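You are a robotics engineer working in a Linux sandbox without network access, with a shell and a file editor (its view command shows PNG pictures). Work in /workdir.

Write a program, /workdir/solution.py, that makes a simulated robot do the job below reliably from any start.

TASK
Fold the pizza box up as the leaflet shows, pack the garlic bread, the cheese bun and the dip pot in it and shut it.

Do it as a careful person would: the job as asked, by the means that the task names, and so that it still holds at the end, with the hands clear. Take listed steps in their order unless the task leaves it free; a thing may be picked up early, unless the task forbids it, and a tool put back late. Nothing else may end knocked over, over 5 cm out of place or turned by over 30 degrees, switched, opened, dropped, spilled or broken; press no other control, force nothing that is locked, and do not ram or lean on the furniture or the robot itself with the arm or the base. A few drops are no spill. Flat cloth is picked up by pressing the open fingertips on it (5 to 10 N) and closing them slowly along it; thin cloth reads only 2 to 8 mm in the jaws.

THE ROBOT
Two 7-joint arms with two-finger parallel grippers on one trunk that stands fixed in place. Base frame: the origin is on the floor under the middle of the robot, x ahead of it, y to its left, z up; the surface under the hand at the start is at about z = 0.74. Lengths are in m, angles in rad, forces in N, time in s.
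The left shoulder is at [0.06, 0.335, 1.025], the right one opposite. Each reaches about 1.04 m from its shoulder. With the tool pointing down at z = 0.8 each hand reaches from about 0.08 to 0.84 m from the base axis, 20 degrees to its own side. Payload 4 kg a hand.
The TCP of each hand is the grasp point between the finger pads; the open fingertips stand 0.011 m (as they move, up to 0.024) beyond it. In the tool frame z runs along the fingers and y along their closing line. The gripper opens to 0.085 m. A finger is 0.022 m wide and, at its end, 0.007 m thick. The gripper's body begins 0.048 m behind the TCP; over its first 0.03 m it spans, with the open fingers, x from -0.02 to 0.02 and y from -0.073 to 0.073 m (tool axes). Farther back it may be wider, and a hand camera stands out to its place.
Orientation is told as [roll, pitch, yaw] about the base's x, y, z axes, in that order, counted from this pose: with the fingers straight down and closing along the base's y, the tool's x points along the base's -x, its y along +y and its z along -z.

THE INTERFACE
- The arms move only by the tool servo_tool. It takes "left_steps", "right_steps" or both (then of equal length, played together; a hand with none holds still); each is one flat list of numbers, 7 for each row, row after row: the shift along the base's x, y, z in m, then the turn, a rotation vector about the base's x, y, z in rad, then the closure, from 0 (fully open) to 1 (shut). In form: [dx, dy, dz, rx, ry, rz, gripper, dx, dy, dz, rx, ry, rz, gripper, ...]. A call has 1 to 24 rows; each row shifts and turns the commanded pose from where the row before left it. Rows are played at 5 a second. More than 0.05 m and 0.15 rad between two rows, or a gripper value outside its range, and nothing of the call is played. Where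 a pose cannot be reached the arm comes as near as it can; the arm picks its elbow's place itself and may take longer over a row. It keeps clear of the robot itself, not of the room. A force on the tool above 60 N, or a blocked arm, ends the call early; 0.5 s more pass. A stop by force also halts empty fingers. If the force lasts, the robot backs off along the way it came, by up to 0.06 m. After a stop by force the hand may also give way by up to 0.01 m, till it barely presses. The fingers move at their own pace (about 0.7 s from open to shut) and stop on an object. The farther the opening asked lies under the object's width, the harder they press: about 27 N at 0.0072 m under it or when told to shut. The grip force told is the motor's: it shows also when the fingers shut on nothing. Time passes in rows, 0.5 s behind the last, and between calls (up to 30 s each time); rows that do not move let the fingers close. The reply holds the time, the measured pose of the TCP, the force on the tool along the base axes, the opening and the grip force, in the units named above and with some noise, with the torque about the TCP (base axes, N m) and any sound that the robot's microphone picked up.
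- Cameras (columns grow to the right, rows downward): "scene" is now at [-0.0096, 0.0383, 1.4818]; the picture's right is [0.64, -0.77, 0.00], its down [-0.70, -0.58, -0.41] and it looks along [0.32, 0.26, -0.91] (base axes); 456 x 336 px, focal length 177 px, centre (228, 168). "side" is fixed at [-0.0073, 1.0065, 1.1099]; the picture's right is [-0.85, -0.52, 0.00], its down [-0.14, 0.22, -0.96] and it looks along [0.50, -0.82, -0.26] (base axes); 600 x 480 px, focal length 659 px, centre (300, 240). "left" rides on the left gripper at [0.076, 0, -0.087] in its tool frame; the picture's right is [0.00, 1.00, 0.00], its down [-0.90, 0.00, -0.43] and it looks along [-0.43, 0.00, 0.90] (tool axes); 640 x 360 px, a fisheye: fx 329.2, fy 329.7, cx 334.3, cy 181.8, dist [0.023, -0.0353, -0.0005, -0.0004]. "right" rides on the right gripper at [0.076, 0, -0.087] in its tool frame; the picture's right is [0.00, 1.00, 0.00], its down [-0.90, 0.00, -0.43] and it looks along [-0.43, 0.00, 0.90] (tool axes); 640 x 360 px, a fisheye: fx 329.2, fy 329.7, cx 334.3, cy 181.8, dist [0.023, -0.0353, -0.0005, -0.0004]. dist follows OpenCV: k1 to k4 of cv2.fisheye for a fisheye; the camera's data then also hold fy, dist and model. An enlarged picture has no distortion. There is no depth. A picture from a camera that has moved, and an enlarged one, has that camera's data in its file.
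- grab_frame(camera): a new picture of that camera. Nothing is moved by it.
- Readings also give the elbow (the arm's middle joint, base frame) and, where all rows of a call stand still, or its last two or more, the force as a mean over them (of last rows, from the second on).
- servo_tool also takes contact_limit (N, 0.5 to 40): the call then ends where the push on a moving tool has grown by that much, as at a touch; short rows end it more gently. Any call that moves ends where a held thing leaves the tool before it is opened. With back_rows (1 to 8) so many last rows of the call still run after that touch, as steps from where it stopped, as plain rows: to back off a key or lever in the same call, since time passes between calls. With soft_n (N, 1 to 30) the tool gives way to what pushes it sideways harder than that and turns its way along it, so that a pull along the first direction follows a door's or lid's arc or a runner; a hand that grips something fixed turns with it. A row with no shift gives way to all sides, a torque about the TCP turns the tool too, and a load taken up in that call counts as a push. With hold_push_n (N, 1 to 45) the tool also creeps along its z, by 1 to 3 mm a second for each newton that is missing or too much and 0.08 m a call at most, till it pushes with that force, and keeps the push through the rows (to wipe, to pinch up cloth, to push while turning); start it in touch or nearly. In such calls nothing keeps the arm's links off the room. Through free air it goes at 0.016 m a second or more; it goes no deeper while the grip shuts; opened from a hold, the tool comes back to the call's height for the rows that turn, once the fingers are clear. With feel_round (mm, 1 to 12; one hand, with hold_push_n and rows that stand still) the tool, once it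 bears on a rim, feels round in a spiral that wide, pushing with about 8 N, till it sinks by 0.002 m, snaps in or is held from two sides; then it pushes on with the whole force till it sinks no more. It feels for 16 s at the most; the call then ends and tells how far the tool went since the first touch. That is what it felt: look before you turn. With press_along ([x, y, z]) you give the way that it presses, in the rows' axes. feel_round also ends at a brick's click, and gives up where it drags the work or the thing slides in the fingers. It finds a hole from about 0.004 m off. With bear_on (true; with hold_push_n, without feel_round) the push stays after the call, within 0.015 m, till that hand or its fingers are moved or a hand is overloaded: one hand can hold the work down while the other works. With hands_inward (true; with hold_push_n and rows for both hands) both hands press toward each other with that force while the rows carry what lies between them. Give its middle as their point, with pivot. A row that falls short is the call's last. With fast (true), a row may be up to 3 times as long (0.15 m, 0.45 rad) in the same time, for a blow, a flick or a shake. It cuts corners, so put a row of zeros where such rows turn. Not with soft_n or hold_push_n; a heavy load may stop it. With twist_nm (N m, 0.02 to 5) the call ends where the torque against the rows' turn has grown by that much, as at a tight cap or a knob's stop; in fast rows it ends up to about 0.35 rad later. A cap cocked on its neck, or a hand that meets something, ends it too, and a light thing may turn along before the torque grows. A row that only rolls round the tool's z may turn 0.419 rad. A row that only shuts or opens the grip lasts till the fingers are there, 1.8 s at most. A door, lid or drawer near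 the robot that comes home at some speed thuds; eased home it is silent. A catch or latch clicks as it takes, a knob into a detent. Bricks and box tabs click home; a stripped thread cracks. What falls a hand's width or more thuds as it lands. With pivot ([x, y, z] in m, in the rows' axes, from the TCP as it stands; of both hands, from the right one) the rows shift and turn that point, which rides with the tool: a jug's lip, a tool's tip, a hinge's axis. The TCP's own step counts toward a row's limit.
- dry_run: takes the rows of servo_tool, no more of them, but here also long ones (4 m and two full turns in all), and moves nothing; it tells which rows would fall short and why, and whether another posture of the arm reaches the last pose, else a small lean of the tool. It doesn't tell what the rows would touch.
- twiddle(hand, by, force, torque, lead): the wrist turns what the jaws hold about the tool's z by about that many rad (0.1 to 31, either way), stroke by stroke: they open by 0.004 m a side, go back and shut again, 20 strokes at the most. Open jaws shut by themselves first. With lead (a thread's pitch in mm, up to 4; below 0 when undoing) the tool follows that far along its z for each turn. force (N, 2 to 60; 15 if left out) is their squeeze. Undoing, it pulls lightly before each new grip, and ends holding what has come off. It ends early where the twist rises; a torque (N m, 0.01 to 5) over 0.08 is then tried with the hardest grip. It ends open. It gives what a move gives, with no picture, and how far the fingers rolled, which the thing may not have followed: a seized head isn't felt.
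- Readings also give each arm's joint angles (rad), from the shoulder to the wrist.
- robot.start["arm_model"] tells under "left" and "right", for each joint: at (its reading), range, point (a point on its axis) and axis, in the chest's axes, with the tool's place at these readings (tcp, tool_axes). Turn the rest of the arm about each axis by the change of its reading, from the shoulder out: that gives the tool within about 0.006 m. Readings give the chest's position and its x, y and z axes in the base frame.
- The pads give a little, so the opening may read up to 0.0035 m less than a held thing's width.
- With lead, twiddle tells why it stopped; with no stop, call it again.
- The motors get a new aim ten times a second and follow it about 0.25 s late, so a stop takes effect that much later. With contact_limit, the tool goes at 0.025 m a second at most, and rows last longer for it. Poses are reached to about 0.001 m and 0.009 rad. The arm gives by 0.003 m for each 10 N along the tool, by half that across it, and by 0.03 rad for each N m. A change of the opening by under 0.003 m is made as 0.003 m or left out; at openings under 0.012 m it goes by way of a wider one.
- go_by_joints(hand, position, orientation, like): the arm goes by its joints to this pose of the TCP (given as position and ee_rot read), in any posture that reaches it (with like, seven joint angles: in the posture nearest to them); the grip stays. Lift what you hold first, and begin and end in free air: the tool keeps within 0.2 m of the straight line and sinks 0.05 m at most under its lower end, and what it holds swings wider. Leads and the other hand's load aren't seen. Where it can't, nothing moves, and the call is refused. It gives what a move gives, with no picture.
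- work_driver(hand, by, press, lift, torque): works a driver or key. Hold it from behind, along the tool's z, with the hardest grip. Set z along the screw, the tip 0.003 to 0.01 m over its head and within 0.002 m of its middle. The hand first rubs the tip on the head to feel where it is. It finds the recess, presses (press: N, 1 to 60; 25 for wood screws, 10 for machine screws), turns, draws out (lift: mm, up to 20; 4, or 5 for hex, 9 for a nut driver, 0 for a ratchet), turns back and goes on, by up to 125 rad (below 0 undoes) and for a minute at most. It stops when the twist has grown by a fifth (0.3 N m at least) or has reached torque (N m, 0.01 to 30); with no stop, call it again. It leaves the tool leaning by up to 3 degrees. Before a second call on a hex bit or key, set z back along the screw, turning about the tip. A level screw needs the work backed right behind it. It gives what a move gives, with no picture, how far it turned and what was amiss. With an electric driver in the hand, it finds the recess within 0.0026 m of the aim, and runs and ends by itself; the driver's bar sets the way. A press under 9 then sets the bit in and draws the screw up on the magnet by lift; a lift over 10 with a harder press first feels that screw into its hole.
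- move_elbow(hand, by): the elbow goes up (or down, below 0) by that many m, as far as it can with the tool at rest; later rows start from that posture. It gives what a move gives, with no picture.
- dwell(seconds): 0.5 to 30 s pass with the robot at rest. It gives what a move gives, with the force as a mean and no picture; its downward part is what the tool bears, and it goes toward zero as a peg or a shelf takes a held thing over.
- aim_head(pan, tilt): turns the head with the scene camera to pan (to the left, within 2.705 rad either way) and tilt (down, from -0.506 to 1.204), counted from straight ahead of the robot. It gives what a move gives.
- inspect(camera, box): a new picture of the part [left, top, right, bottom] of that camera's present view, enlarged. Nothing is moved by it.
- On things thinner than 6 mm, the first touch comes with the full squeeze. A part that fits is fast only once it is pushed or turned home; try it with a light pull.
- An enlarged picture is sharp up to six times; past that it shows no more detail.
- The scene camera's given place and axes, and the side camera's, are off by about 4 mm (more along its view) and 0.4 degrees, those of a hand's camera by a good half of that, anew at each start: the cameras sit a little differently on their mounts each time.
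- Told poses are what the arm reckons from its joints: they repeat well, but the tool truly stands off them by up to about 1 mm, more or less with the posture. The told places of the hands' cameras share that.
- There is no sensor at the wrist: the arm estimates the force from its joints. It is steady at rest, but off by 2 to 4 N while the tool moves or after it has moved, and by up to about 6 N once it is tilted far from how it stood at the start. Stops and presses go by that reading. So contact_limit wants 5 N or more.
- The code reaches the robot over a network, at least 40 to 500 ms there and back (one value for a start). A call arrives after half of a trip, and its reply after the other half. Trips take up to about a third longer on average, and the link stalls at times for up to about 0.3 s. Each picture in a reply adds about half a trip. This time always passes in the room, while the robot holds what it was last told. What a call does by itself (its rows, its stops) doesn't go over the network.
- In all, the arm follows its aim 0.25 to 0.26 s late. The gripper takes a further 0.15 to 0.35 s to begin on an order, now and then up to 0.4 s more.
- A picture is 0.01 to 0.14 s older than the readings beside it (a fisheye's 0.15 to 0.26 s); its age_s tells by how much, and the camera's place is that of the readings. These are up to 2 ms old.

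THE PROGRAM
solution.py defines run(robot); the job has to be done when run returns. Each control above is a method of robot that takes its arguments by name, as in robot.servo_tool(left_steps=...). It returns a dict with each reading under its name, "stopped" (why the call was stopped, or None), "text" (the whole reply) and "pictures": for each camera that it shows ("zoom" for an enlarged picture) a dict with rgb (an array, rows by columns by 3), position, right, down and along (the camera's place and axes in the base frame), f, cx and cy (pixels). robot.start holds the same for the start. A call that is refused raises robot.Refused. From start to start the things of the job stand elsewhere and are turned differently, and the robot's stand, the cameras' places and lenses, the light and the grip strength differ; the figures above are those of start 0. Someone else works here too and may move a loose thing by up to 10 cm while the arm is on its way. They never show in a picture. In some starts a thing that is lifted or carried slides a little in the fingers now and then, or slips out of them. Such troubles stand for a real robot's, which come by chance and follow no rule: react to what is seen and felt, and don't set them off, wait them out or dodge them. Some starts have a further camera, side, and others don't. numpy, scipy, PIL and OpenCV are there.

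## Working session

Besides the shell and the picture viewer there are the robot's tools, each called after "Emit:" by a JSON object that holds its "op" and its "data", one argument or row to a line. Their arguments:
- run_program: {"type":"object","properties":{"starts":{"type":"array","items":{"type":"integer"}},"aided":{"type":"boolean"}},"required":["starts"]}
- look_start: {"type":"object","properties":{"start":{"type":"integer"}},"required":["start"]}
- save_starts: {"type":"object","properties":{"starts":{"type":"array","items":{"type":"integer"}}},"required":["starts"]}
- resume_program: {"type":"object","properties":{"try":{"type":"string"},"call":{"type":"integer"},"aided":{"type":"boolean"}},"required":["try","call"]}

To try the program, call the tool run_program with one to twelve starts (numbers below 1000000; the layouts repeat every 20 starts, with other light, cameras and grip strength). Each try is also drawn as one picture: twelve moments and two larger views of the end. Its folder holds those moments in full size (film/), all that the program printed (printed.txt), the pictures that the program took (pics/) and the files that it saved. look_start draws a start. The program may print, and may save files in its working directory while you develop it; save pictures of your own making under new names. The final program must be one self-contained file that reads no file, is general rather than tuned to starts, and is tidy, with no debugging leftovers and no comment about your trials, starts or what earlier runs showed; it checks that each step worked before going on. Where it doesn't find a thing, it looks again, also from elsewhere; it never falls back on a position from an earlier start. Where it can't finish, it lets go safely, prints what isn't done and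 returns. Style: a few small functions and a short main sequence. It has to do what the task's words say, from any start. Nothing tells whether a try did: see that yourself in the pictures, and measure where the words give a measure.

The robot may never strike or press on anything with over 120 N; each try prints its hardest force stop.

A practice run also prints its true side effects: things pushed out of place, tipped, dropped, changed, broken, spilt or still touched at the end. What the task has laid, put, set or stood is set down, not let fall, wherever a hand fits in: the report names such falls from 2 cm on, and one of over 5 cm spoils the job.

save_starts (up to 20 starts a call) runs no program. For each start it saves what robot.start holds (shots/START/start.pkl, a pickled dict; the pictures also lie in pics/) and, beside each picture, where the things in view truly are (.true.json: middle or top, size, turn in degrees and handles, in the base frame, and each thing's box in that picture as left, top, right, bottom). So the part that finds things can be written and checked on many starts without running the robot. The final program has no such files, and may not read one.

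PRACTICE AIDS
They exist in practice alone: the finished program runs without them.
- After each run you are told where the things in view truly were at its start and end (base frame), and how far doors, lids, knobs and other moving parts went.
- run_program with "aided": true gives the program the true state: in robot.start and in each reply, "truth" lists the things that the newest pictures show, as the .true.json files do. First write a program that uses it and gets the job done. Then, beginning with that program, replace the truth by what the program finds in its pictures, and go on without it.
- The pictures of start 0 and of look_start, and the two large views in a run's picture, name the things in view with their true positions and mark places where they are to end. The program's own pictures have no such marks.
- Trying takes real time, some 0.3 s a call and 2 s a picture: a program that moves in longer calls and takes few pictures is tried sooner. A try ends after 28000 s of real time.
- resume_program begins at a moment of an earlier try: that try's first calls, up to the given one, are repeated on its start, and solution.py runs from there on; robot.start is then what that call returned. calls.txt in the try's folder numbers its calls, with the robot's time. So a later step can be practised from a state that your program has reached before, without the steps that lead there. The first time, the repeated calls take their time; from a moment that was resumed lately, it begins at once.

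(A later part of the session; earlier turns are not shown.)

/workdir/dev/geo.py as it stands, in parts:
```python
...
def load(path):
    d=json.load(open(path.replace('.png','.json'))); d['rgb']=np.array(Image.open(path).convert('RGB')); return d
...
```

Emit:
{"op": "run_program", "data": {
  "starts": [24,30,39,23,38,29],
  "aided": true
}}

```text
start 24: the program ran to its end; ended at 186 s after 103 calls; force stops 0; side effects: none; picture: runs/072_start24/film.png
truly, at the start (base frame, m): pizza box middle [0.573, 0.148, 0.741], turned 28.0 degrees; garlic bread middle [0.373, 0.185, 0.751], turned -73.0 degrees; pizza box inside top [0.572, 0.15, 0.743], turned 28.0 degrees; cheese bun middle [0.467, -0.105, 0.753], turned 22.0 degrees; dip pot middle [0.411, -0.246, 0.753], turned -47.0 degrees; pizza box back wall middle [0.521, 0.246, 0.741], turned to -0.0 degrees (shut 90.0, open 0.0); pizza box lid middle [0.472, 0.34, 0.741], turned to 0.0 degrees (shut 90.0, open 0.0); pizza box left back ear middle [0.428, 0.197, 0.741], turned to 0.0 degrees (shut 90.0, open 0.0); pizza box left lid wing middle [0.386, 0.298, 0.741], turned to 0.0 degrees (shut 90.0, open 0.0); pizza box right back ear middle [0.615, 0.295, 0.741], turned to 0.0 degrees (shut 90.0, open 0.0); pizza box right lid wing middle [0.555, 0.387, 0.741], turned to 0.0 degrees (shut 90.0, open 0.0); pizza box left side middle [0.479, 0.099, 0.741], turned to 0.0 degrees (shut 90.0, open 0.0); pizza box lid flap middle [0.425, 0.429, 0.741], turned to 0.0 degrees (shut 90.0, open 0.0); pizza box right side middle [0.666, 0.198, 0.741], turned to 0.0 degrees (shut 90.0, open 0.0); pizza box left front ear middle [0.532, 0.0, 0.741], turned to -0.0 degrees (shut 90.0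, open 0.0); pizza box inner wall middle [0.65, 0.002, 0.741], turned to 0.0 degrees (shut 90.0, open 0.0)
truly, at the end (base frame, m): pizza box middle [0.502, -0.075, 0.742], turned 3.0 degrees; garlic bread middle [0.566, -0.386, 0.751], turned 0.0 degrees; pizza box inside top [0.502, -0.073, 0.743], turned 3.0 degrees; cheese bun middle [0.454, -0.386, 0.753], turned 22.0 degrees; dip pot middle [0.379, -0.385, 0.753], turned -47.0 degrees; pizza box lid flap middle [0.486, 0.242, 0.742], turned to 0.0 degrees (shut 90.0, open 0.0); pizza box inner wall middle [0.51, -0.24, 0.742], turned to -0.0 degrees (shut 90.0, open 0.0); pizza box wall top middle [0.508, -0.213, 0.742], turned to -0.0 degrees (shut 90.0, open 0.0); pizza box front wall middle [0.507, -0.186, 0.742], turned to 0.0 degrees (shut 90.0, open 0.0); pizza box left front ear middle [0.402, -0.192, 0.742], turned to 0.0 degrees (shut 90.0, open 0.0); pizza box lid middle [0.491, 0.141, 0.741], turned to 0.0 degrees (shut 90.0, open 0.0); pizza box right lid wing middle [0.587, 0.149, 0.742], turned to 0.1 degrees (shut 90.0, open 0.0); pizza box right front ear middle [0.613, -0.182, 0.742], turned to 0.0 degrees (shut 90.0, open 0.0); pizza box left lid wing middle [0.396, 0.14, 0.742], turned to 0.1 degrees (shut 90.0, open 0.0); pizza box left side middle [0.396, -0.08, 0.742], turned to 0.0 degrees (shut 90.0, open 0.0); pizza box back wall middle [0.496, 0.036, 0.742], turned to -0.0 degrees (shut 90.0, open 0.0)
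truly, parts that move: pizza box back wall turns from 90 (shut) to 0 (open) degrees: -0 at the start, -0 to -0 on the way, -0 at the end; pizza box lid turns from 90 (shut) to 0 (open) degrees: 0 at the start, 0 to 0 on the way, 0 at the end; pizza box left back ear turns from 90 (shut) to 0 (open) degrees: 0 at the start, 0 to 0 on the way, 0 at the end; pizza box left lid wing turns from 90 (shut) to 0 (open) degrees: 0 at the start, 0 to 0.1 on the way, 0.1 at the end; pizza box right back ear turns from 90 (shut) to 0 (open) degrees: 0 at the start, 0 to 0 on the way, 0 at the end; pizza box right lid wing turns from 90 (shut) to 0 (open) degrees: 0 at the start, 0 to 0.1 on the way, 0.1 at the end; pizza box left side turns from 90 (shut) to 0 (open) degrees: 0 at the start, 0 to 0 on the way, 0 at the end; pizza box lid flap turns from 90 (shut) to 0 (open) degrees: 0 at the start, 0 to 0 on the way, 0 at the end

== lay_out 0: bench [490. -80.   0.]; #7 d[ 82 224  28] err[-2.4 -2.9  0.2] mis851; #20 f dip 0.01 g5.2; #38 f bun 0.02 g1.5; #56 f bread 0.01 g1.4; #67 d[ 82 225  28] err[-2.3 -2.8  0.2]; #75 d[50 24 13] err[-1.1 -4.5  0.2]; #82 d[28  5  7] err[-1.  -4.   0.2] mis344; #89 d[17  0  4] err[-0.7 -5.1  0.2]; #96 d[13  0  3] err[-0.4 -4.9  0.2]; #103 d[12  0  3] err[-0.4 -4.7  0. ]; TROUBLE 103 cannot slide the box into reach {'front': array([ -26.4, -299.6,  160. ,  -92.9,   -0. ,   -0. ,    0. ]), 'lid': array([ 10.4, 439.5, 160. ,  87.1,   0. ,   0. ,   0. ])} ['run:1123', 'lay_out:958', 'make_room:930']

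start 30: the program ran to its end; ended at 274 s after 141 calls; force stops 0; side effects: none; picture: runs/072_start30/film.png
truly, at the start (base frame, m): pizza box middle [0.626, -0.079, 0.741], turned -8.0 degrees; garlic bread middle [0.449, -0.06, 0.751], turned -124.0 degrees; pizza box inside top [0.627, -0.077, 0.743], turned -8.0 degrees; cheese bun middle [0.45, -0.186, 0.753], turned -156.0 degrees; dip pot middle [0.436, -0.271, 0.753], turned 24.0 degrees; pizza box left back ear middle [0.536, 0.044, 0.741], turned to 0.0 degrees (shut 90.0, open 0.0); pizza box left lid wing middle [0.561, 0.151, 0.741], turned to 0.0 degrees (shut 90.0, open 0.0); pizza box left side middle [0.522, -0.065, 0.741], turned to 0.0 degrees (shut 90.0, open 0.0); pizza box left front ear middle [0.507, -0.176, 0.741], turned to -0.0 degrees (shut 90.0, open 0.0); pizza box back wall middle [0.641, 0.031, 0.741], turned to -0.0 degrees (shut 90.0, open 0.0); pizza box inner wall middle [0.604, -0.242, 0.741], turned to 0.0 degrees (shut 90.0, open 0.0); pizza box wall top middle [0.608, -0.216, 0.741], turned to -0.0 degrees (shut 90.0, open 0.0); pizza box lid middle [0.655, 0.136, 0.741], turned to 0.0 degrees (shut 90.0, open 0.0); pizza box front wall middle [0.612, -0.189, 0.741], turned to -0.0 degrees (shut 90.0, open 0.0); pizza box lid flap middle [0.668, 0.236, 0.741], turned to 0.0 degrees (shut 90.0, open 0.0)
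truly, at the end (base frame, m): pizza box middle [0.549, -0.082, 0.742], turned 0.0 degrees; garlic bread middle [0.468, -0.461, 0.751], turned 0.0 degrees; pizza box inside top [0.549, -0.08, 0.743], turned 0.0 degrees; cheese bun middle [0.511, -0.385, 0.753], turned -155.0 degrees; dip pot middle [0.43, -0.386, 0.753], turned 82.0 degrees; pizza box lid flap middle [0.55, 0.235, 0.742], turned to 0.0 degrees (shut 90.0, open 0.0); pizza box inner wall middle [0.548, -0.247, 0.742], turned to -0.0 degrees (shut 90.0, open 0.0); pizza box wall top middle [0.548, -0.22, 0.742], turned to -0.0 degrees (shut 90.0, open 0.0); pizza box front wall middle [0.548, -0.193, 0.742], turned to 0.0 degrees (shut 90.0, open 0.0); pizza box left front ear middle [0.457, -0.193, 0.765], turned to -16.2 degrees (shut 90.0, open 0.0); pizza box right front ear middle [0.654, -0.195, 0.742], turned to 0.0 degrees (shut 90.0, open 0.0); pizza box lid middle [0.55, 0.134, 0.741], turned to -0.0 degrees (shut 90.0, open 0.0); pizza box left lid wing middle [0.454, 0.138, 0.742], turned to 0.0 degrees (shut 90.0, open 0.0); pizza box right lid wing middle [0.645, 0.137, 0.742], turned to 0.0 degrees (shut 90.0, open 0.0); pizza box left side middle [0.466, -0.082, 0.766], turned to 86.4 degrees (shut 90.0, open 0.0); pizza box right side middle [0.654, -0.083, 0.742], turned to 0.0 degrees (shut 90.0, open 0.0)
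truly, parts that move: pizza box left back ear turns from 90 (shut) to 0 (open) degrees: 0 at the start, -36.6 to 0 on the way, -16.2 at the end; pizza box left lid wing turns from 90 (shut) to 0 (open) degrees: 0 at the start, 0 to 0 on the way, 0 at the end; pizza box left side turns from 90 (shut) to 0 (open) degrees: 0 at the start, 0 to 148.8 on the way, 86.4 at the end; pizza box left front ear turns from 90 (shut) to 0 (open) degrees: -0 at the start, -36.7 to -0 on the way, -16.2 at the end; pizza box back wall turns from 90 (shut) to 0 (open) degrees: -0 at the start, -0 to -0 on the way, -0 at the end; pizza box inner wall turns from 90 (shut) to 0 (open) degrees: 0 at the start, 0 to 0 on the way, -0 at the end; pizza box wall top turns from 90 (shut) to 0 (open) degrees: -0 at the start, -0 to -0 on the way, -0 at the end; pizza box lid turns from 90 (shut) to 0 (open) degrees: 0 at the start, 0 to 0 on the way, -0 at the end

== lay_out 0: bench [540. -80.   0.]; #7 d[90  4 -7] err[2.6 3.4 0.3] mis768; #20 f dip 0.00 g4.8; #38 f bun 0.01 g1.1; !55 stopped in row 1 (right hand): HTL; #57 f bread 0.01 g0.1; #68 d[90  4 -8] err[2.7 2.7 0. ]; #75 d[10  3 -2] err[3.3 2.7 0.2]; bias [3.2 2.4 0. ] depth -0.5 err[0.2 0.3 0.2]
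== raise_sides 86: #101 ns=56; #113 ns=85 nfe=-16 nbe=-14; !115 right hand out of reach, approached as far as the arm can: row 13 (row 13: joint 1 at its end (1 is at the shoulder); short by 0.025 m and 0.0 rad); an arm was stopped (out of reach); looking again
#120 fs=0; !122 right hand out of reach, approached as far as the arm can: row 13 (row 13: joint 1 at its end (1 is at the shoulder); short by 0.025 m and 0.0 rad); an arm was stopped (out of reach); looking again
#127 fs=0; !129 right hand out of reach, approached as far as the arm can: row 13 (row 13: joint 1 at its end (1 is at the shoulder); short by 0.024 m and 0.0 rad); an arm was stopped (out of reach); looking again
#134 fs=0; !136 right hand out of reach, approached as far as the arm can: row 13 (row 13: joint 1 at its end (1 is at the shoulder); short by 0.024 m and 0.0 rad); an arm was stopped (out of reach); looking again
#141 fs=0; TROUBLE 141 the far side stays at 0 degrees {'front': array([  -0., -300.,  160.,  -90.,   -0.,    0.,    0.]), 'lid': array([ -0., 440., 160.,  90.,   0.,   0.,   0.])} ['run:1123', 'raise_sides:964', 'bend:949']

start 39: the program ran to its end; ended at 847 s after 436 calls; force stops 0; side effects: none; picture: runs/072_start39/film.png
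truly, at the start (base frame, m): pizza box middle [0.515, 0.169, 0.741], turned 177.0 degrees; garlic bread middle [0.323, 0.339, 0.751], turned 79.0 degrees; pizza box inside top [0.515, 0.168, 0.743], turned 177.0 degrees; cheese bun middle [0.334, 0.025, 0.753], turned -69.0 degrees; dip pot middle [0.334, -0.16, 0.753], turned -161.0 degrees; pizza box lid flap middle [0.495, -0.147, 0.741], turned to 0.0 degrees (shut 90.0, open 0.0); pizza box lid middle [0.502, -0.047, 0.741], turned to 0.0 degrees (shut 90.0, open 0.0); pizza box left lid wing middle [0.597, -0.056, 0.741], turned to 0.0 degrees (shut 90.0, open 0.0); pizza box right lid wing middle [0.406, -0.044, 0.741], turned to 0.0 degrees (shut 90.0, open 0.0); pizza box back wall middle [0.508, 0.059, 0.741], turned to -0.0 degrees (shut 90.0, open 0.0); pizza box left back ear middle [0.613, 0.053, 0.741], turned to 0.0 degrees (shut 90.0, open 0.0); pizza box right front ear middle [0.416, 0.288, 0.741], turned to -0.0 degrees (shut 90.0, open 0.0); pizza box wall top middle [0.523, 0.307, 0.741], turned to -0.0 degrees (shut 90.0, open 0.0); pizza box front wall middle [0.521, 0.28, 0.741], turned to -0.0 degrees (shut 90.0, open 0.0); pizza box inner wall middle [0.525, 0.334, 0.741], turned to 0.0 degrees (shut 90.0, open 0.0); pizza box right back ear middle [0.403, 0.066, 0.741], turned to 0.0 degrees (shut 90.0, open 0.0)
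truly, at the end (base frame, m): pizza box middle [0.448, 0.089, 0.741], turned -179.0 degrees; garlic bread middle [0.455, 0.039, 0.754], turned 1.0 degrees; pizza box inside top [0.448, 0.088, 0.743], turned -179.0 degrees; cheese bun middle [0.414, 0.111, 0.756], turned -69.0 degrees; dip pot middle [0.487, 0.113, 0.756], turned -160.0 degrees; pizza box wall top middle [0.447, 0.173, 0.79], turned to 90.3 degrees (shut 90.0, open 0.0); pizza box front wall middle [0.447, 0.176, 0.766], turned to 89.4 degrees (shut 90.0, open 0.0); pizza box inner wall middle [0.447, 0.169, 0.766], turned to 88.9 degrees (shut 90.0, open 0.0); pizza box right front ear middle [0.394, 0.172, 0.766], turned to 89.6 degrees (shut 90.0, open 0.0); pizza box lid flap middle [0.447, 0.165, 0.769], turned to 86.6 degrees (shut 90.0, open 0.0); pizza box left front ear middle [0.499, 0.174, 0.766], turned to 89.6 degrees (shut 90.0, open 0.0); pizza box lid middle [0.448, 0.082, 0.789], turned to 93.0 degrees (shut 90.0, open 0.0); pizza box right side middle [0.366, 0.088, 0.766], turned to 89.3 degrees (shut 90.0, open 0.0); pizza box right lid wing middle [0.373, 0.084, 0.77], turned to 94.5 degrees (shut 90.0, open 0.0); pizza box left lid wing middle [0.523, 0.087, 0.77], turned to 96.2 degrees (shut 90.0, open 0.0); pizza box left side middle [0.53, 0.091, 0.766], turned to 90.0 degrees (shut 90.0, open 0.0)
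truly, parts that move: pizza box lid flap turns from 90 (shut) to 0 (open) degrees: 0 at the start, 0 to 121.4 on the way, 86.6 at the end; pizza box lid turns from 90 (shut) to 0 (open) degrees: 0 at the start, -1 to 93 on the way, 93 at the end; pizza box left lid wing turns from 90 (shut) to 0 (open) degrees: 0 at the start, 0 to 165 on the way, 96.2 at the end; pizza box right lid wing turns from 90 (shut) to 0 (open) degrees: 0 at the start, 0 to 162.1 on the way, 94.5 at the end; pizza box back wall turns from 90 (shut) to 0 (open) degrees: -0 at the start, -0.1 to 90.6 on the way, 87.4 at the end; pizza box left back ear turns from 90 (shut) to 0 (open) degrees: 0 at the start, -66 to 158.5 on the way, 89.4 at the end; pizza box right front ear turns from 90 (shut) to 0 (open) degrees: -0 at the start, -40.3 to 156.6 on the way, 89.6 at the end; pizza box wall top turns from 90 (shut) to 0 (open) degrees: -0 at the start, -0 to 98.2 on the way, 90.3 at the end

== lay_out 0: bench [ 450.   80. -180.]; #7 d[ 66 -92  -3] err[ 1.1 -2.3  0. ];   under bread [-2. -5.]
#20 f bread 0.01 g1.1; #38 f bun 0.02 g1.0; #57 f dip 0.00 g12.3; #68 d[ 66 -91  -3] err[ 0.9 -2.   0. ]; #75 d[11 -9 -1] err[ 1.2 -1.7  0.1]; #82 d[ 4 -2 -1] err[ 1.  -1.5  0.2]; bias [ 2.6  1.4 -0.2] depth -2 err[-1.4 -0.1  0.4]
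== raise_sides 93: #108 err[-1.5 -0.3  0.2] ns=55; #120 ns=86 nfe=-17 nbe=-16; #135 err[-1.6  0.1  0.3] fs=58; #147 err[-1.8  0.1  0.4] fs=90 ffe=-31 fbe=-32; 
== turn_in_front_ears 147: #159 err[-1.7  0.2  0.3] ffe=89; #171 nfe=90; #183 err[-1.6  0.3  0.3] ns=86; #195 d[-5 -2  2] err[-1.6  0.4  0.3] fs=90; 
== raise_front_wall 195: #212 front=54/49; 
== lock_front_wall 212: !223 stopped in row 3 (left hand): HTL; #238 front=90 top=90/78 inner=90/101; !240 heard: click, click; 
== turn_in_back_ears 245: #257 fbe=94; #269 nbe=89; 
== raise_wings_and_flap 269: #284 nw=56; #296 nw=95; #311 fw=55; #323 err[-1.4 -0.4  0.4] fw=96; #338 err[-1.8 -1.1  0.4] flap=58; 
== raise_back_wall 338: #355 d[0 4 0] err[-1.6  2.9  0.3] top=104/90 back=40; 
== pack_food 355:   under bread [-6.6  0.6]
#367 f bread 0.01 g1.5; #375 err[-1.6  2.9  0.2] top=104/90; #388 f bun 0.01 g1.3; #396 err[-1.6  2.9  0.2] top=104/90; #409 f dip 0.00 g9.5; #417 err[-1.6  2.9  0.2] top=104/90; 
== shut_box 418: #436 err[-1.5  2.1  0.2] lid=88/93 flap=105/87 nw=112/94 fw=72/96 fbe=102/89;

start 23: the program ran to its end; ended at 937 s after 441 calls; force stops 0; side effects: none; picture: runs/072_start23/film.png
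truly, at the start (base frame, m): pizza box middle [0.485, -0.042, 0.741], turned -161.0 degrees; garlic bread middle [0.404, 0.215, 0.751], turned -82.0 degrees; pizza box inside top [0.485, -0.044, 0.743], turned -161.0 degrees; cheese bun middle [0.286, -0.094, 0.753], turned 84.0 degrees; dip pot middle [0.315, -0.179, 0.753], turned 63.0 degrees; pizza box lid flap middle [0.588, -0.342, 0.741], turned to 0.0 degrees (shut 90.0, open 0.0); pizza box lid middle [0.555, -0.247, 0.741], turned to 0.0 degrees (shut 90.0, open 0.0); pizza box right lid wing middle [0.466, -0.281, 0.741], turned to 0.0 degrees (shut 90.0, open 0.0); pizza box left lid wing middle [0.646, -0.218, 0.741], turned to 0.0 degrees (shut 90.0, open 0.0); pizza box back wall middle [0.521, -0.147, 0.741], turned to -0.0 degrees (shut 90.0, open 0.0); pizza box right back ear middle [0.421, -0.181, 0.741], turned to 0.0 degrees (shut 90.0, open 0.0); pizza box left back ear middle [0.62, -0.112, 0.741], turned to 0.0 degrees (shut 90.0, open 0.0); pizza box wall top middle [0.439, 0.089, 0.741], turned to -0.0 degrees (shut 90.0, open 0.0); pizza box inner wall middle [0.431, 0.114, 0.741], turned to 0.0 degrees (shut 90.0, open 0.0); pizza box front wall middle [0.448, 0.063, 0.741], turned to -0.0 degrees (shut 90.0, open 0.0); pizza box left front ear middle [0.548, 0.099, 0.741], turned to -0.0 degrees (shut 90.0, open 0.0)
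truly, at the end (base frame, m): pizza box middle [0.449, 0.083, 0.741], turned -179.0 degrees; garlic bread middle [0.45, 0.034, 0.754], turned -179.0 degrees; pizza box inside top [0.449, 0.081, 0.743], turned -179.0 degrees; cheese bun middle [0.411, 0.106, 0.756], turned 24.0 degrees; dip pot middle [0.482, 0.108, 0.756], turned 62.0 degrees; pizza box wall top middle [0.448, 0.167, 0.789], turned to 90.8 degrees (shut 90.0, open 0.0); pizza box front wall middle [0.448, 0.17, 0.766], turned to 89.4 degrees (shut 90.0, open 0.0); pizza box inner wall middle [0.448, 0.163, 0.766], turned to 88.4 degrees (shut 90.0, open 0.0); pizza box lid flap middle [0.448, 0.158, 0.77], turned to 87.0 degrees (shut 90.0, open 0.0); pizza box left front ear middle [0.5, 0.167, 0.765], turned to 89.6 degrees (shut 90.0, open 0.0); pizza box right front ear middle [0.395, 0.165, 0.766], turned to 89.6 degrees (shut 90.0, open 0.0); pizza box lid middle [0.449, 0.076, 0.789], turned to 92.6 degrees (shut 90.0, open 0.0); pizza box left lid wing middle [0.524, 0.08, 0.771], turned to 95.8 degrees (shut 90.0, open 0.0); pizza box left side middle [0.531, 0.085, 0.766], turned to 90.3 degrees (shut 90.0, open 0.0); pizza box right lid wing middle [0.374, 0.078, 0.771], turned to 94.9 degrees (shut 90.0, open 0.0); pizza box right side middle [0.368, 0.081, 0.766], turned to 89.6 degrees (shut 90.0, open 0.0)
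truly, parts that move: pizza box lid flap turns from 90 (shut) to 0 (open) degrees: 0 at the start, 0 to 118.6 on the way, 87 at the end; pizza box lid turns from 90 (shut) to 0 (open) degrees: 0 at the start, -0.8 to 92.6 on the way, 92.6 at the end; pizza box right lid wing turns from 90 (shut) to 0 (open) degrees: 0 at the start, 0 to 162.3 on the way, 94.9 at the end; pizza box left lid wing turns from 90 (shut) to 0 (open) degrees: 0 at the start, 0 to 164.1 on the way, 95.8 at the end; pizza box back wall turns from 90 (shut) to 0 (open) degrees: -0 at the start, -0.1 to 90.6 on the way, 87.4 at the end; pizza box right back ear turns from 90 (shut) to 0 (open) degrees: 0 at the start, -48.2 to 157.7 on the way, 89.4 at the end; pizza box left back ear turns from 90 (shut) to 0 (open) degrees: 0 at the start, -68 to 157.6 on the way, 89.4 at the end; pizza box wall top turns from 90 (shut) to 0 (open) degrees: -0 at the start, -0 to 98.3 on the way, 90.8 at the end

== lay_out 0: bench [ 450.   80. -180.]; #7 d[ 32 118  19] err[-1.6 -4.3  0. ]; #20 f bread 0.04 g1.2; #39 f bun 0.01 g1.2; #58 f dip 0.01 g5.9; #69 d[ 32 118  19] err[-1.3 -4.3  0. ]; #77 d[ 8 15  6] err[-2.7 -2.7  0.2]; #84 err[-3.3 -2.5  0.1]; bias [-3.9  2.9  0.4] depth 4 err[ 0.6  0.3 -0.2]
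== raise_sides 95: #110 ns=56; #122 ns=86 nfe=-21 nbe=-21; #137 fs=60; #149 fs=91 ffe=-32 fbe=-33; 
== turn_in_front_ears 149: #161 ffe=90; #173 nfe=89; #185 d[ 4 -2 -2] ns=88; #197 d[-4 -2  2] fs=92; 
== raise_front_wall 197: #214 front=56/50 top=0/9; 
== lock_front_wall 214: #243 front=90 top=89/78 inner=90/101; !245 heard: click, click; 
== turn_in_back_ears 250: #262 fbe=94; #274 nbe=91; 
== raise_wings_and_flap 274: #289 nw=54; #301 nw=95; #316 fw=57; #328 err[ 1.4 -0.4 -0.3] fw=96; #343 flap=58; 
== raise_back_wall 343: #360 err[ 0.8  1.5 -0.1] back=40; 
== pack_food 360: !366 stopped in row 4 (left hand): HTL; #373 f bread 0.01 g0.8; #394 f bun 0.01 g1.2; #414 f dip 0.01 g6.3; 
== shut_box 423: #441 err[-0.3  2.3 -0.3] top=103/91 lid=88/93 flap=75/87 nw=112/95 fbe=103/89;

start 38: the program ran to its end; ended at 1020 s after 459 calls; force stops 0; side effects: none; picture: runs/072_start38/film.png
truly, at the start (base frame, m): pizza box middle [0.553, -0.122, 0.741], turned -179.0 degrees; garlic bread middle [0.412, 0.064, 0.751], turned -112.0 degrees; pizza box inside top [0.553, -0.123, 0.743], turned -179.0 degrees; cheese bun middle [0.383, -0.305, 0.753], turned -94.0 degrees; dip pot middle [0.376, -0.221, 0.753], turned 103.0 degrees; pizza box right front ear middle [0.447, -0.01, 0.741], turned to -0.0 degrees (shut 90.0, open 0.0); pizza box wall top middle [0.552, 0.017, 0.741], turned to -0.0 degrees (shut 90.0, open 0.0); pizza box front wall middle [0.552, -0.011, 0.741], turned to -0.0 degrees (shut 90.0, open 0.0); pizza box inner wall middle [0.552, 0.044, 0.741], turned to 0.0 degrees (shut 90.0, open 0.0); pizza box right lid wing middle [0.46, -0.342, 0.741], turned to 0.0 degrees (shut 90.0, open 0.0); pizza box lid middle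 [0.556, -0.338, 0.741], turned to 0.0 degrees (shut 90.0, open 0.0); pizza box right side middle [0.448, -0.123, 0.741], turned to 0.0 degrees (shut 90.0, open 0.0); pizza box right back ear middle [0.449, -0.233, 0.741], turned to 0.0 degrees (shut 90.0, open 0.0); pizza box lid flap middle [0.557, -0.439, 0.741], turned to 0.0 degrees (shut 90.0, open 0.0); pizza box back wall middle [0.554, -0.232, 0.741], turned to -0.0 degrees (shut 90.0, open 0.0); pizza box left front ear middle [0.658, -0.008, 0.741], turned to -0.0 degrees (shut 90.0, open 0.0)
truly, at the end (base frame, m): pizza box middle [0.49, 0.074, 0.741], turned -179.0 degrees; garlic bread middle [0.496, 0.025, 0.754], turned -178.0 degrees; pizza box inside top [0.49, 0.072, 0.743], turned -179.0 degrees; cheese bun middle [0.457, 0.097, 0.756], turned -95.0 degrees; dip pot middle [0.528, 0.099, 0.756], turned 42.0 degrees; pizza box wall top middle [0.488, 0.157, 0.79], turned to 89.6 degrees (shut 90.0, open 0.0); pizza box front wall middle [0.488, 0.161, 0.766], turned to 89.4 degrees (shut 90.0, open 0.0); pizza box inner wall middle [0.488, 0.154, 0.766], turned to 89.6 degrees (shut 90.0, open 0.0); pizza box lid flap middle [0.488, 0.149, 0.769], turned to 86.8 degrees (shut 90.0, open 0.0); pizza box right front ear middle [0.436, 0.156, 0.766], turned to 89.6 degrees (shut 90.0, open 0.0); pizza box left front ear middle [0.541, 0.159, 0.766], turned to 89.6 degrees (shut 90.0, open 0.0); pizza box lid middle [0.49, 0.067, 0.789], turned to 92.8 degrees (shut 90.0, open 0.0); pizza box right lid wing middle [0.415, 0.068, 0.771], turned to 95.1 degrees (shut 90.0, open 0.0); pizza box right side middle [0.408, 0.072, 0.766], turned to 89.2 degrees (shut 90.0, open 0.0); pizza box left lid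 wing middle [0.565, 0.072, 0.771], turned to 95.5 degrees (shut 90.0, open 0.0); pizza box left side middle [0.572, 0.076, 0.766], turned to 89.8 degrees (shut 90.0, open 0.0)
truly, parts that move: pizza box right front ear turns from 90 (shut) to 0 (open) degrees: -0 at the start, -46.4 to 154.7 on the way, 89.6 at the end; pizza box wall top turns from 90 (shut) to 0 (open) degrees: -0 at the start, -0 to 98.1 on the way, 89.6 at the end; pizza box front wall turns from 90 (shut) to 0 (open) degrees: -0 at the start, -0 to 90.6 on the way, 89.4 at the end; pizza box inner wall turns from 90 (shut) to 0 (open) degrees: 0 at the start, 0 to 109.1 on the way, 89.6 at the end; pizza box right lid wing turns from 90 (shut) to 0 (open) degrees: 0 at the start, 0 to 162.8 on the way, 95.1 at the end; pizza box lid turns from 90 (shut) to 0 (open) degrees: 0 at the start, -0.8 to 92.8 on the way, 92.8 at the end; pizza box right side turns from 90 (shut) to 0 (open) degrees: 0 at the start, 0 to 151.3 on the way, 89.2 at the end; pizza box right back ear turns from 90 (shut) to 0 (open) degrees: 0 at the start, -46.4 to 157.9 on the way, 89.4 at the end

== lay_out 0: bench [ 490.   80. -180.]; #11 d[ 61 192   0] err[-2.8 -9.1 -0.1] mis1490 looks2; #24 f bread 0.05 g1.2; #42 f dip 0.01 g7.8; #61 l bun 0.03 g0.5; !74 stopped in row 4 (left hand): HTL; #81 f bun 0.02 g0.4; #92 d[ 60 193   1] err[-3.2 -8.7  0.1] mis852; #100 d[13 24  0] err[-2.6 -5.8  0. ] mis376; #107 d[3 5 0] err[-2.8 -5.4  0.1]; bias [-3.2  6.  -0.3] depth 10.0 err[-0.1  0.1  0.3]
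== raise_sides 118: #133 ns=57; #145 ns=88 nfe=-20 nbe=-20; #160 fs=60; #172 fs=89 ffe=-24 fbe=-24; 
== turn_in_front_ears 172: #184 ffe=90; #196 nfe=90; #208 d[ 4 -1 -2] ns=88; #220 d[-5 -2  2] fs=89; 
== raise_front_wall 220: #237 front=55/50; 
== lock_front_wall 237: #262 front=90 top=90/78 inner=90/101; !264 heard: click, click; 
== turn_in_back_ears 269: #281 fbe=93; #293 nbe=91; 
== raise_wings_and_flap 293: #308 nw=56; #320 nw=96; #335 fw=61/56; #347 fw=97; #362 flap=58; 
== raise_back_wall 362: #379 back=40; 
== pack_food 379: #391 f bread 0.01 g1.1; #412 f bun 0.01 g0.7; #433 f dip 0.02 g9.4; 
== shut_box 441: #459 top=100/90 lid=88/93 nw=116/95 fbe=101/89;

start 29: the program ran to its end; ended at 919 s after 472 calls; force stops 0; side effects: none; picture: runs/072_start29/film.png
truly, at the start (base frame, m): pizza box middle [0.588, -0.084, 0.741], turned -170.0 degrees; garlic bread middle [0.438, 0.129, 0.751], turned -83.0 degrees; pizza box inside top [0.588, -0.086, 0.743], turned -170.0 degrees; cheese bun middle [0.421, -0.037, 0.753], turned 175.0 degrees; dip pot middle [0.438, -0.249, 0.753], turned 177.0 degrees; pizza box right lid wing middle [0.532, -0.317, 0.741], turned to 0.0 degrees (shut 90.0, open 0.0); pizza box lid middle [0.626, -0.297, 0.741], turned to 0.0 degrees (shut 90.0, open 0.0); pizza box right back ear middle [0.503, -0.211, 0.741], turned to 0.0 degrees (shut 90.0, open 0.0); pizza box lid flap middle [0.644, -0.396, 0.741], turned to 0.0 degrees (shut 90.0, open 0.0); pizza box back wall middle [0.607, -0.193, 0.741], turned to -0.0 degrees (shut 90.0, open 0.0); pizza box left lid wing middle [0.721, -0.283, 0.741], turned to 0.0 degrees (shut 90.0, open 0.0); pizza box right front ear middle [0.464, 0.008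, 0.741], turned to -0.0 degrees (shut 90.0, open 0.0); pizza box inner wall middle [0.559, 0.078, 0.741], turned to 0.0 degrees (shut 90.0, open 0.0); pizza box wall top middle [0.563, 0.052, 0.741], turned to -0.0 degrees (shut 90.0, open 0.0); pizza box front wall middle [0.568, 0.025, 0.741], turned to -0.0 degrees (shut 90.0, open 0.0); pizza box right side middle [0.484, -0.103, 0.741], turned to 0.0 degrees (shut 90.0, open 0.0)
truly, at the end (base frame, m): pizza box middle [0.539, 0.093, 0.741], turned -179.0 degrees; garlic bread middle [0.542, 0.048, 0.754], turned -179.0 degrees; pizza box inside top [0.539, 0.092, 0.743], turned -179.0 degrees; cheese bun middle [0.506, 0.122, 0.756], turned 174.0 degrees; dip pot middle [0.574, 0.123, 0.756], turned 175.0 degrees; pizza box wall top middle [0.538, 0.177, 0.79], turned to 89.2 degrees (shut 90.0, open 0.0); pizza box front wall middle [0.538, 0.18, 0.766], turned to 89.4 degrees (shut 90.0, open 0.0); pizza box inner wall middle [0.538, 0.173, 0.766], turned to 89.9 degrees (shut 90.0, open 0.0); pizza box lid flap middle [0.538, 0.169, 0.769], turned to 88.2 degrees (shut 90.0, open 0.0); pizza box left front ear middle [0.59, 0.178, 0.766], turned to 89.6 degrees (shut 90.0, open 0.0); pizza box right front ear middle [0.485, 0.176, 0.766], turned to 89.6 degrees (shut 90.0, open 0.0); pizza box lid middle [0.539, 0.087, 0.789], turned to 91.7 degrees (shut 90.0, open 0.0); pizza box left lid wing middle [0.614, 0.092, 0.771], turned to 96.2 degrees (shut 90.0, open 0.0); pizza box right lid wing middle [0.464, 0.089, 0.771], turned to 95.2 degrees (shut 90.0, open 0.0); pizza box left side middle [0.621, 0.095, 0.766], turned to 89.2 degrees (shut 90.0, open 0.0); pizza box right side middle [0.457,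 0.092, 0.766], turned to 89.2 degrees (shut 90.0, open 0.0)
truly, parts that move: pizza box right lid wing turns from 90 (shut) to 0 (open) degrees: 0 at the start, 0 to 162.9 on the way, 95.2 at the end; pizza box lid turns from 90 (shut) to 0 (open) degrees: 0 at the start, -0.9 to 91.7 on the way, 91.7 at the end; pizza box right back ear turns from 90 (shut) to 0 (open) degrees: 0 at the start, -38.8 to 159.9 on the way, 93.1 at the end; pizza box lid flap turns from 90 (shut) to 0 (open) degrees: 0 at the start, 0 to 120.1 on the way, 88.2 at the end; pizza box back wall turns from 90 (shut) to 0 (open) degrees: -0 at the start, -0.1 to 90.7 on the way, 88.5 at the end; pizza box left lid wing turns from 90 (shut) to 0 (open) degrees: 0 at the start, 0 to 165.1 on the way, 96.2 at the end; pizza box right front ear turns from 90 (shut) to 0 (open) degrees: -0 at the start, -38.9 to 153.9 on the way, 89.6 at the end; pizza box inner wall turns from 90 (shut) to 0 (open) degrees: 0 at the start, 0 to 108.6 on the way, 89.9 at the end

== lay_out 0: bench [ 540.   80. -180.]; #7 d[ 50 166  10] err[ 1.5  1.7 -0. ]; #20 f bread 0.03 g1.5; #38 f bun 0.01 g1.1; #57 l dip 0.00 g7.4; #76 f dip 0.00 g7.3; #87 d[ 50 166  10] err[ 1.9  1.9 -0.1]; #95 d[ 9 15  2] err[ 1.5  1.5 -0.1]; #102 d[3 4 1] err[ 2.1  1.6 -0.2]; bias [ 1.1 -1.   0.1] depth -2 err[ 1.   0.6 -0.3]
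== raise_sides 113: #128 ns=54; #140 ns=84 nfe=-16 nbe=-16; #155 fs=58; #167 fs=86 ffe=-12 fbe=-12; 
== turn_in_front_ears 167: #179 ffe=90; #191 nfe=89; #203 d[ 4 -1 -3] ns=86; #215 d[-4 -2  2] fs=86; 
== raise_front_wall 215: #235 mis936 looks2 front=57/35 top=0/33 nfe=18/89; 
== lock_front_wall 235: !243 stopped in row 5 (left hand): HTL; #263 d[ 0 -4  1] err[-1.6 -0.1  0.4] front=92 top=89/76 inner=90/102 ns=62/89 nbe=-7/-17; !265 heard: click, click; #270 ns=62/89; 
== turn_in_back_ears 270: #282 ns=62/89 fbe=94; #294 ns=62/89 nbe=0/90; #306 ns=62/89 nbe=97; 
== raise_wings_and_flap 306: #321 ns=62/89 nw=55; #333 ns=62/89 nw=94; #348 ns=62/89 fw=56; #360 ns=62/89 fw=96; #375 flap=59 ns=62/89; 
== raise_back_wall 375: #392 err[ 1.8 -3.1  0.1] back=36 ns=62/89; 
== pack_food 392: #404 f bread 0.01 g0.6; #412 err[ 1.8 -3.1  0.1] ns=62/89; #425 f bun 0.01 g1.5; #433 err[ 1.8 -3.1  0.1] ns=62/89; #446 f dip 0.00 g8.6; #453 err[ 1.8 -3.1  0.1] ns=62/89; 
== shut_box 454: #472 lid=88/92 flap=78/88 ns=62/89 nw=118/95 fw=66/96;
```

```bash
cd /workdir
python3 - <<'E'
import re
for l in open('runs/072_start24/log.txt'):
    n=int(l.split()[0])
    if n in (69,70,71,91,92,98,99): print(re.sub(r' +',' ',re.sub(r'w[\d./-]+ g[\d.]+','',l)).strip())
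print()
for run,ns in (('072_start30',(1,3,88,89,114,115)),('072_start24',(1,)),('071_start0',(1,145,146)),('071_start5',(1,145,146)),('072_start29',(1,142,143))):
    for l in open(f'runs/{run}/log.txt'):
        if int(l.split()[0]) in ns: print(run[-2:],re.sub(r' +',' ',re.sub(r'F\[.*?\] w[\d./-]+ g[\d.]+','',l)).strip())
import pickle
m=pickle.load(open('shots/10/start.pkl','rb'))['arm_model']
print([j['range'] for j in m['right']['joints']] if 'joints' in m['right'] else m['right'])
E
```

```text
69 servo 118.9 | [466. 344.6 768.9] F[-0.4 -0.4 14.7] q[-0.7 0.8 -0.5 2.1 -0.4 0.3 1.8] | [595.1 100.8 768.7] F[0.7 0.2 9.9] q[ 0.3 1.3 -0.7 0.8 0.3 1.1 1.4]
70 servo 124.3 | [492. 272.3 768.9] F[ 1. 5.9 12.3] q[-0.5 0.8 -0.5 1.9 -0.2 0.5 1.9] | [490.8 -5.3 768.9] F[2.2 3.8 9.6] q[ 0. 0.9 -0.6 1.8 0.3 0.4 0.9]
71 servo 127.6 | [492.3 149.8 768.9] F[-0.4 7. 13.1] q[-0.2 0.8 -0.4 1.9 -0.2 0.4 1.7] | [ 491.4 -127. 768.8] F[ 2.3 5.4 11.8] q[-0.3 0.9 -0.7 1.9 0.3 0.4 1.1]
91 servo 164.8 | [490.7 146.8 768.9] F[-2.4 0.6 13.5] q[-0.2 0.8 -0.4 1.9 -0.3 0.4 1.6] | [ 510.9 -129.5 768.8] F[-1.5 -0.6 13.3] q[-0.3 1. -0.7 1.8 0.3 0.5 1.2]
92 servo 166.9 | [490.3 146.6 768.9] F[ 1.1 2.5 13. ] q[-0.2 0.8 -0.5 1.9 -0.3 0.4 1.7] | [ 495.6 -129.8 768.7] F[7.6 0.6 8.6] q[-0.3 0.9 -0.7 1.9 0.3 0.4 1.2]
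98 servo 177.7 | [489.6 146.6 768.8] F[-2. 2.2 14.6] q[-0.2 0.8 -0.4 1.9 -0.3 0.4 1.7] | [ 506.3 -130.3 768.7] F[-2.2 -1. 13.1] q[-0.3 1. -0.7 1.8 0.3 0.5 1.2]
99 servo 179.8 | [489.5 146.5 768.8] F[-0.9 2.8 14.7] q[-0.2 0.8 -0.5 1.9 -0.3 0.4 1.7] | [ 495.3 -130.3 768.7] F[ 6.6 1.1 10.2] q[-0.3 0.9 -0.7 1.9 0.3 0.4 1.2]

30 1 servo 3.9 | [450.3 469.5 990.6] q[-0.2 0.3 0.3 1.7 -0.1 1.2 2. ] | [ 449.7 -470.4 990.3] q[ 1.9 -0.6 1.9 1.7 0.6 1.3 1.4]
30 88 servo 160.9 | [591. -71.5 775.8] q[ 0.4 1. -0.1 1.2 -0.5 0.8 1.5] | [448.2 -76.4 761.7] q[ 3. -1.1 2. 1.9 1.3 1.1 -0.1]
30 89 servo 163.4 | [589.3 -70.3 768.9] q[ 0.4 1. -0.1 1.3 -0.5 0.7 1.5] | [448.2 -76.4 757.3] q[ 3. -1.1 2. 1.9 1.3 1. -0.1]
30 115 servo 225.0 | [504.4 -71.5 861.8] q[ 0.5 0.7 -0.1 1.5 -0.5 0.7 1.4] | [ 640. -106.2 860.4] q[ 3.1 -1.3 1.6 1. 1.3 1.7 0.7]
24 1 servo 3.8 | [449.7 470.3 990.5] q[-0.6 0.3 -0.3 1.7 0.1 1.2 1.8] | [ 450. -470.1 990.4] q[-0.6 0.3 -0.4 1.7 0.1 1.2 1.8]
t0 1 servo 5.5 | [474.2 487.7 987.2] q[-0.4 0.4 -0. 1.6 0. 1.2 0.5] | [ 427.7 -341.7 1006.1] q[ 0.2 0.2 0.2 1.8 -0.1 1.2 2.1]
t0 145 servo 267.2 | [379.9 -63.2 775.5] q[ 0.4 0.8 -0.4 2. -0.3 0.2 1.2] | [522.5 -73.6 761.7] q[ 0. 1.1 -0.9 1.4 0.8 1.1 0.5]
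t0 146 servo 269.4 | [377.9 -62.6 768.9] q[ 0.4 0.8 -0.4 2. -0.3 0.1 1.2] | [521.8 -74.2 757.6] q[ 0. 1.1 -0.9 1.4 0.8 1.1 0.5]
t5 1 servo 5.4 | [ 447. 371. 1007.7] q[-0.4 0.3 -0.3 1.7 0.1 1.2 2.1] | [ 482.6 -439. 994.5] q[-0.1 0.3 0.2 1.6 -0.1 1.2 0.5]
t5 145 servo 252.9 | [639.7 72.1 762.4] q[ 0.2 1.2 -0.5 0.9 0.4 1.2 1. ] | [496.6 61.8 775.8] q[ 0.4 0.9 -0.3 1.6 -0.4 0.5 1.3]
t5 146 servo 255.1 | [639.8 71.8 757.5] q[ 0.2 1.2 -0.5 0.9 0.4 1.2 1. ] | [494.7 61.7 768.6] q[ 0.4 0.9 -0.3 1.7 -0.4 0.4 1.4]
29 1 servo 3.0 | [449.3 469.7 991. ] q[-0.4 0.3 -0.1 1.7 0. 1.2 1.9] | [ 449.8 -471.1 990.7] q[-0.9 0.4 -0.8 1.7 0.3 1.2 1.6]
29 142 servo 239.2 | [641. 77.2 762. ] q[ 0.2 1.2 -0.5 0.9 0.5 1.2 0.9] | [498.2 68.7 775.1] q[ 0.2 1. -0.6 1.6 0.3 0.5 0.8]
29 143 servo 242.1 | [641.2 76.6 756.9] q[ 0.2 1.2 -0.6 0.9 0.5 1.2 0.9] | [495.9 68.8 768.6] q[ 0.2 1. -0.6 1.6 0.3 0.4 0.8]
{'at': [0.50719, 0.37315, 1.00287, 1.50779, -0.31451, 1.43222, -2.633], 'range': [[-3.05433, 3.05433], [-2.19911, 2.19911], [-3.05433, 3.05433], [0.03491, 2.53073], [-3.05433, 3.05433], [-2.04204, 2.04204], [-3.05433, 3.05433]], 'point': [[0.06, -0.33, -0.1284], [0.0626, -0.3347, 0.0], [0.1327, -0.303, 0.1959], [0.2025, -0.2604, 0.3899], [0.3856, -0.3553, 0.3593], [0.4774, -0.4061, 0.3448], [0.4776, -0.4062, 0.1773]], 'axis': [[0.0, 0.0, 1.0], [-0.4857, 0.8741, 0.0], [-0.3186, -0.177, -0.9312], [0.4249, 0.8515, -0.3073], [-0.8657, 0.4815, 0.1371], [0.486, 0.874, -0.0009], [-0.0004, 0.0013, 1.0]], 'slides': [False, False, False, False, False, False, False], 'tcp': [0.4776, -0.4064, 0.0353], 'tool_axes': [[-1.0, -0.0012, -0.0004], [-0.0012, 1.0, -0.0013], [0.0004, -0.0013, -1.0]]}
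```

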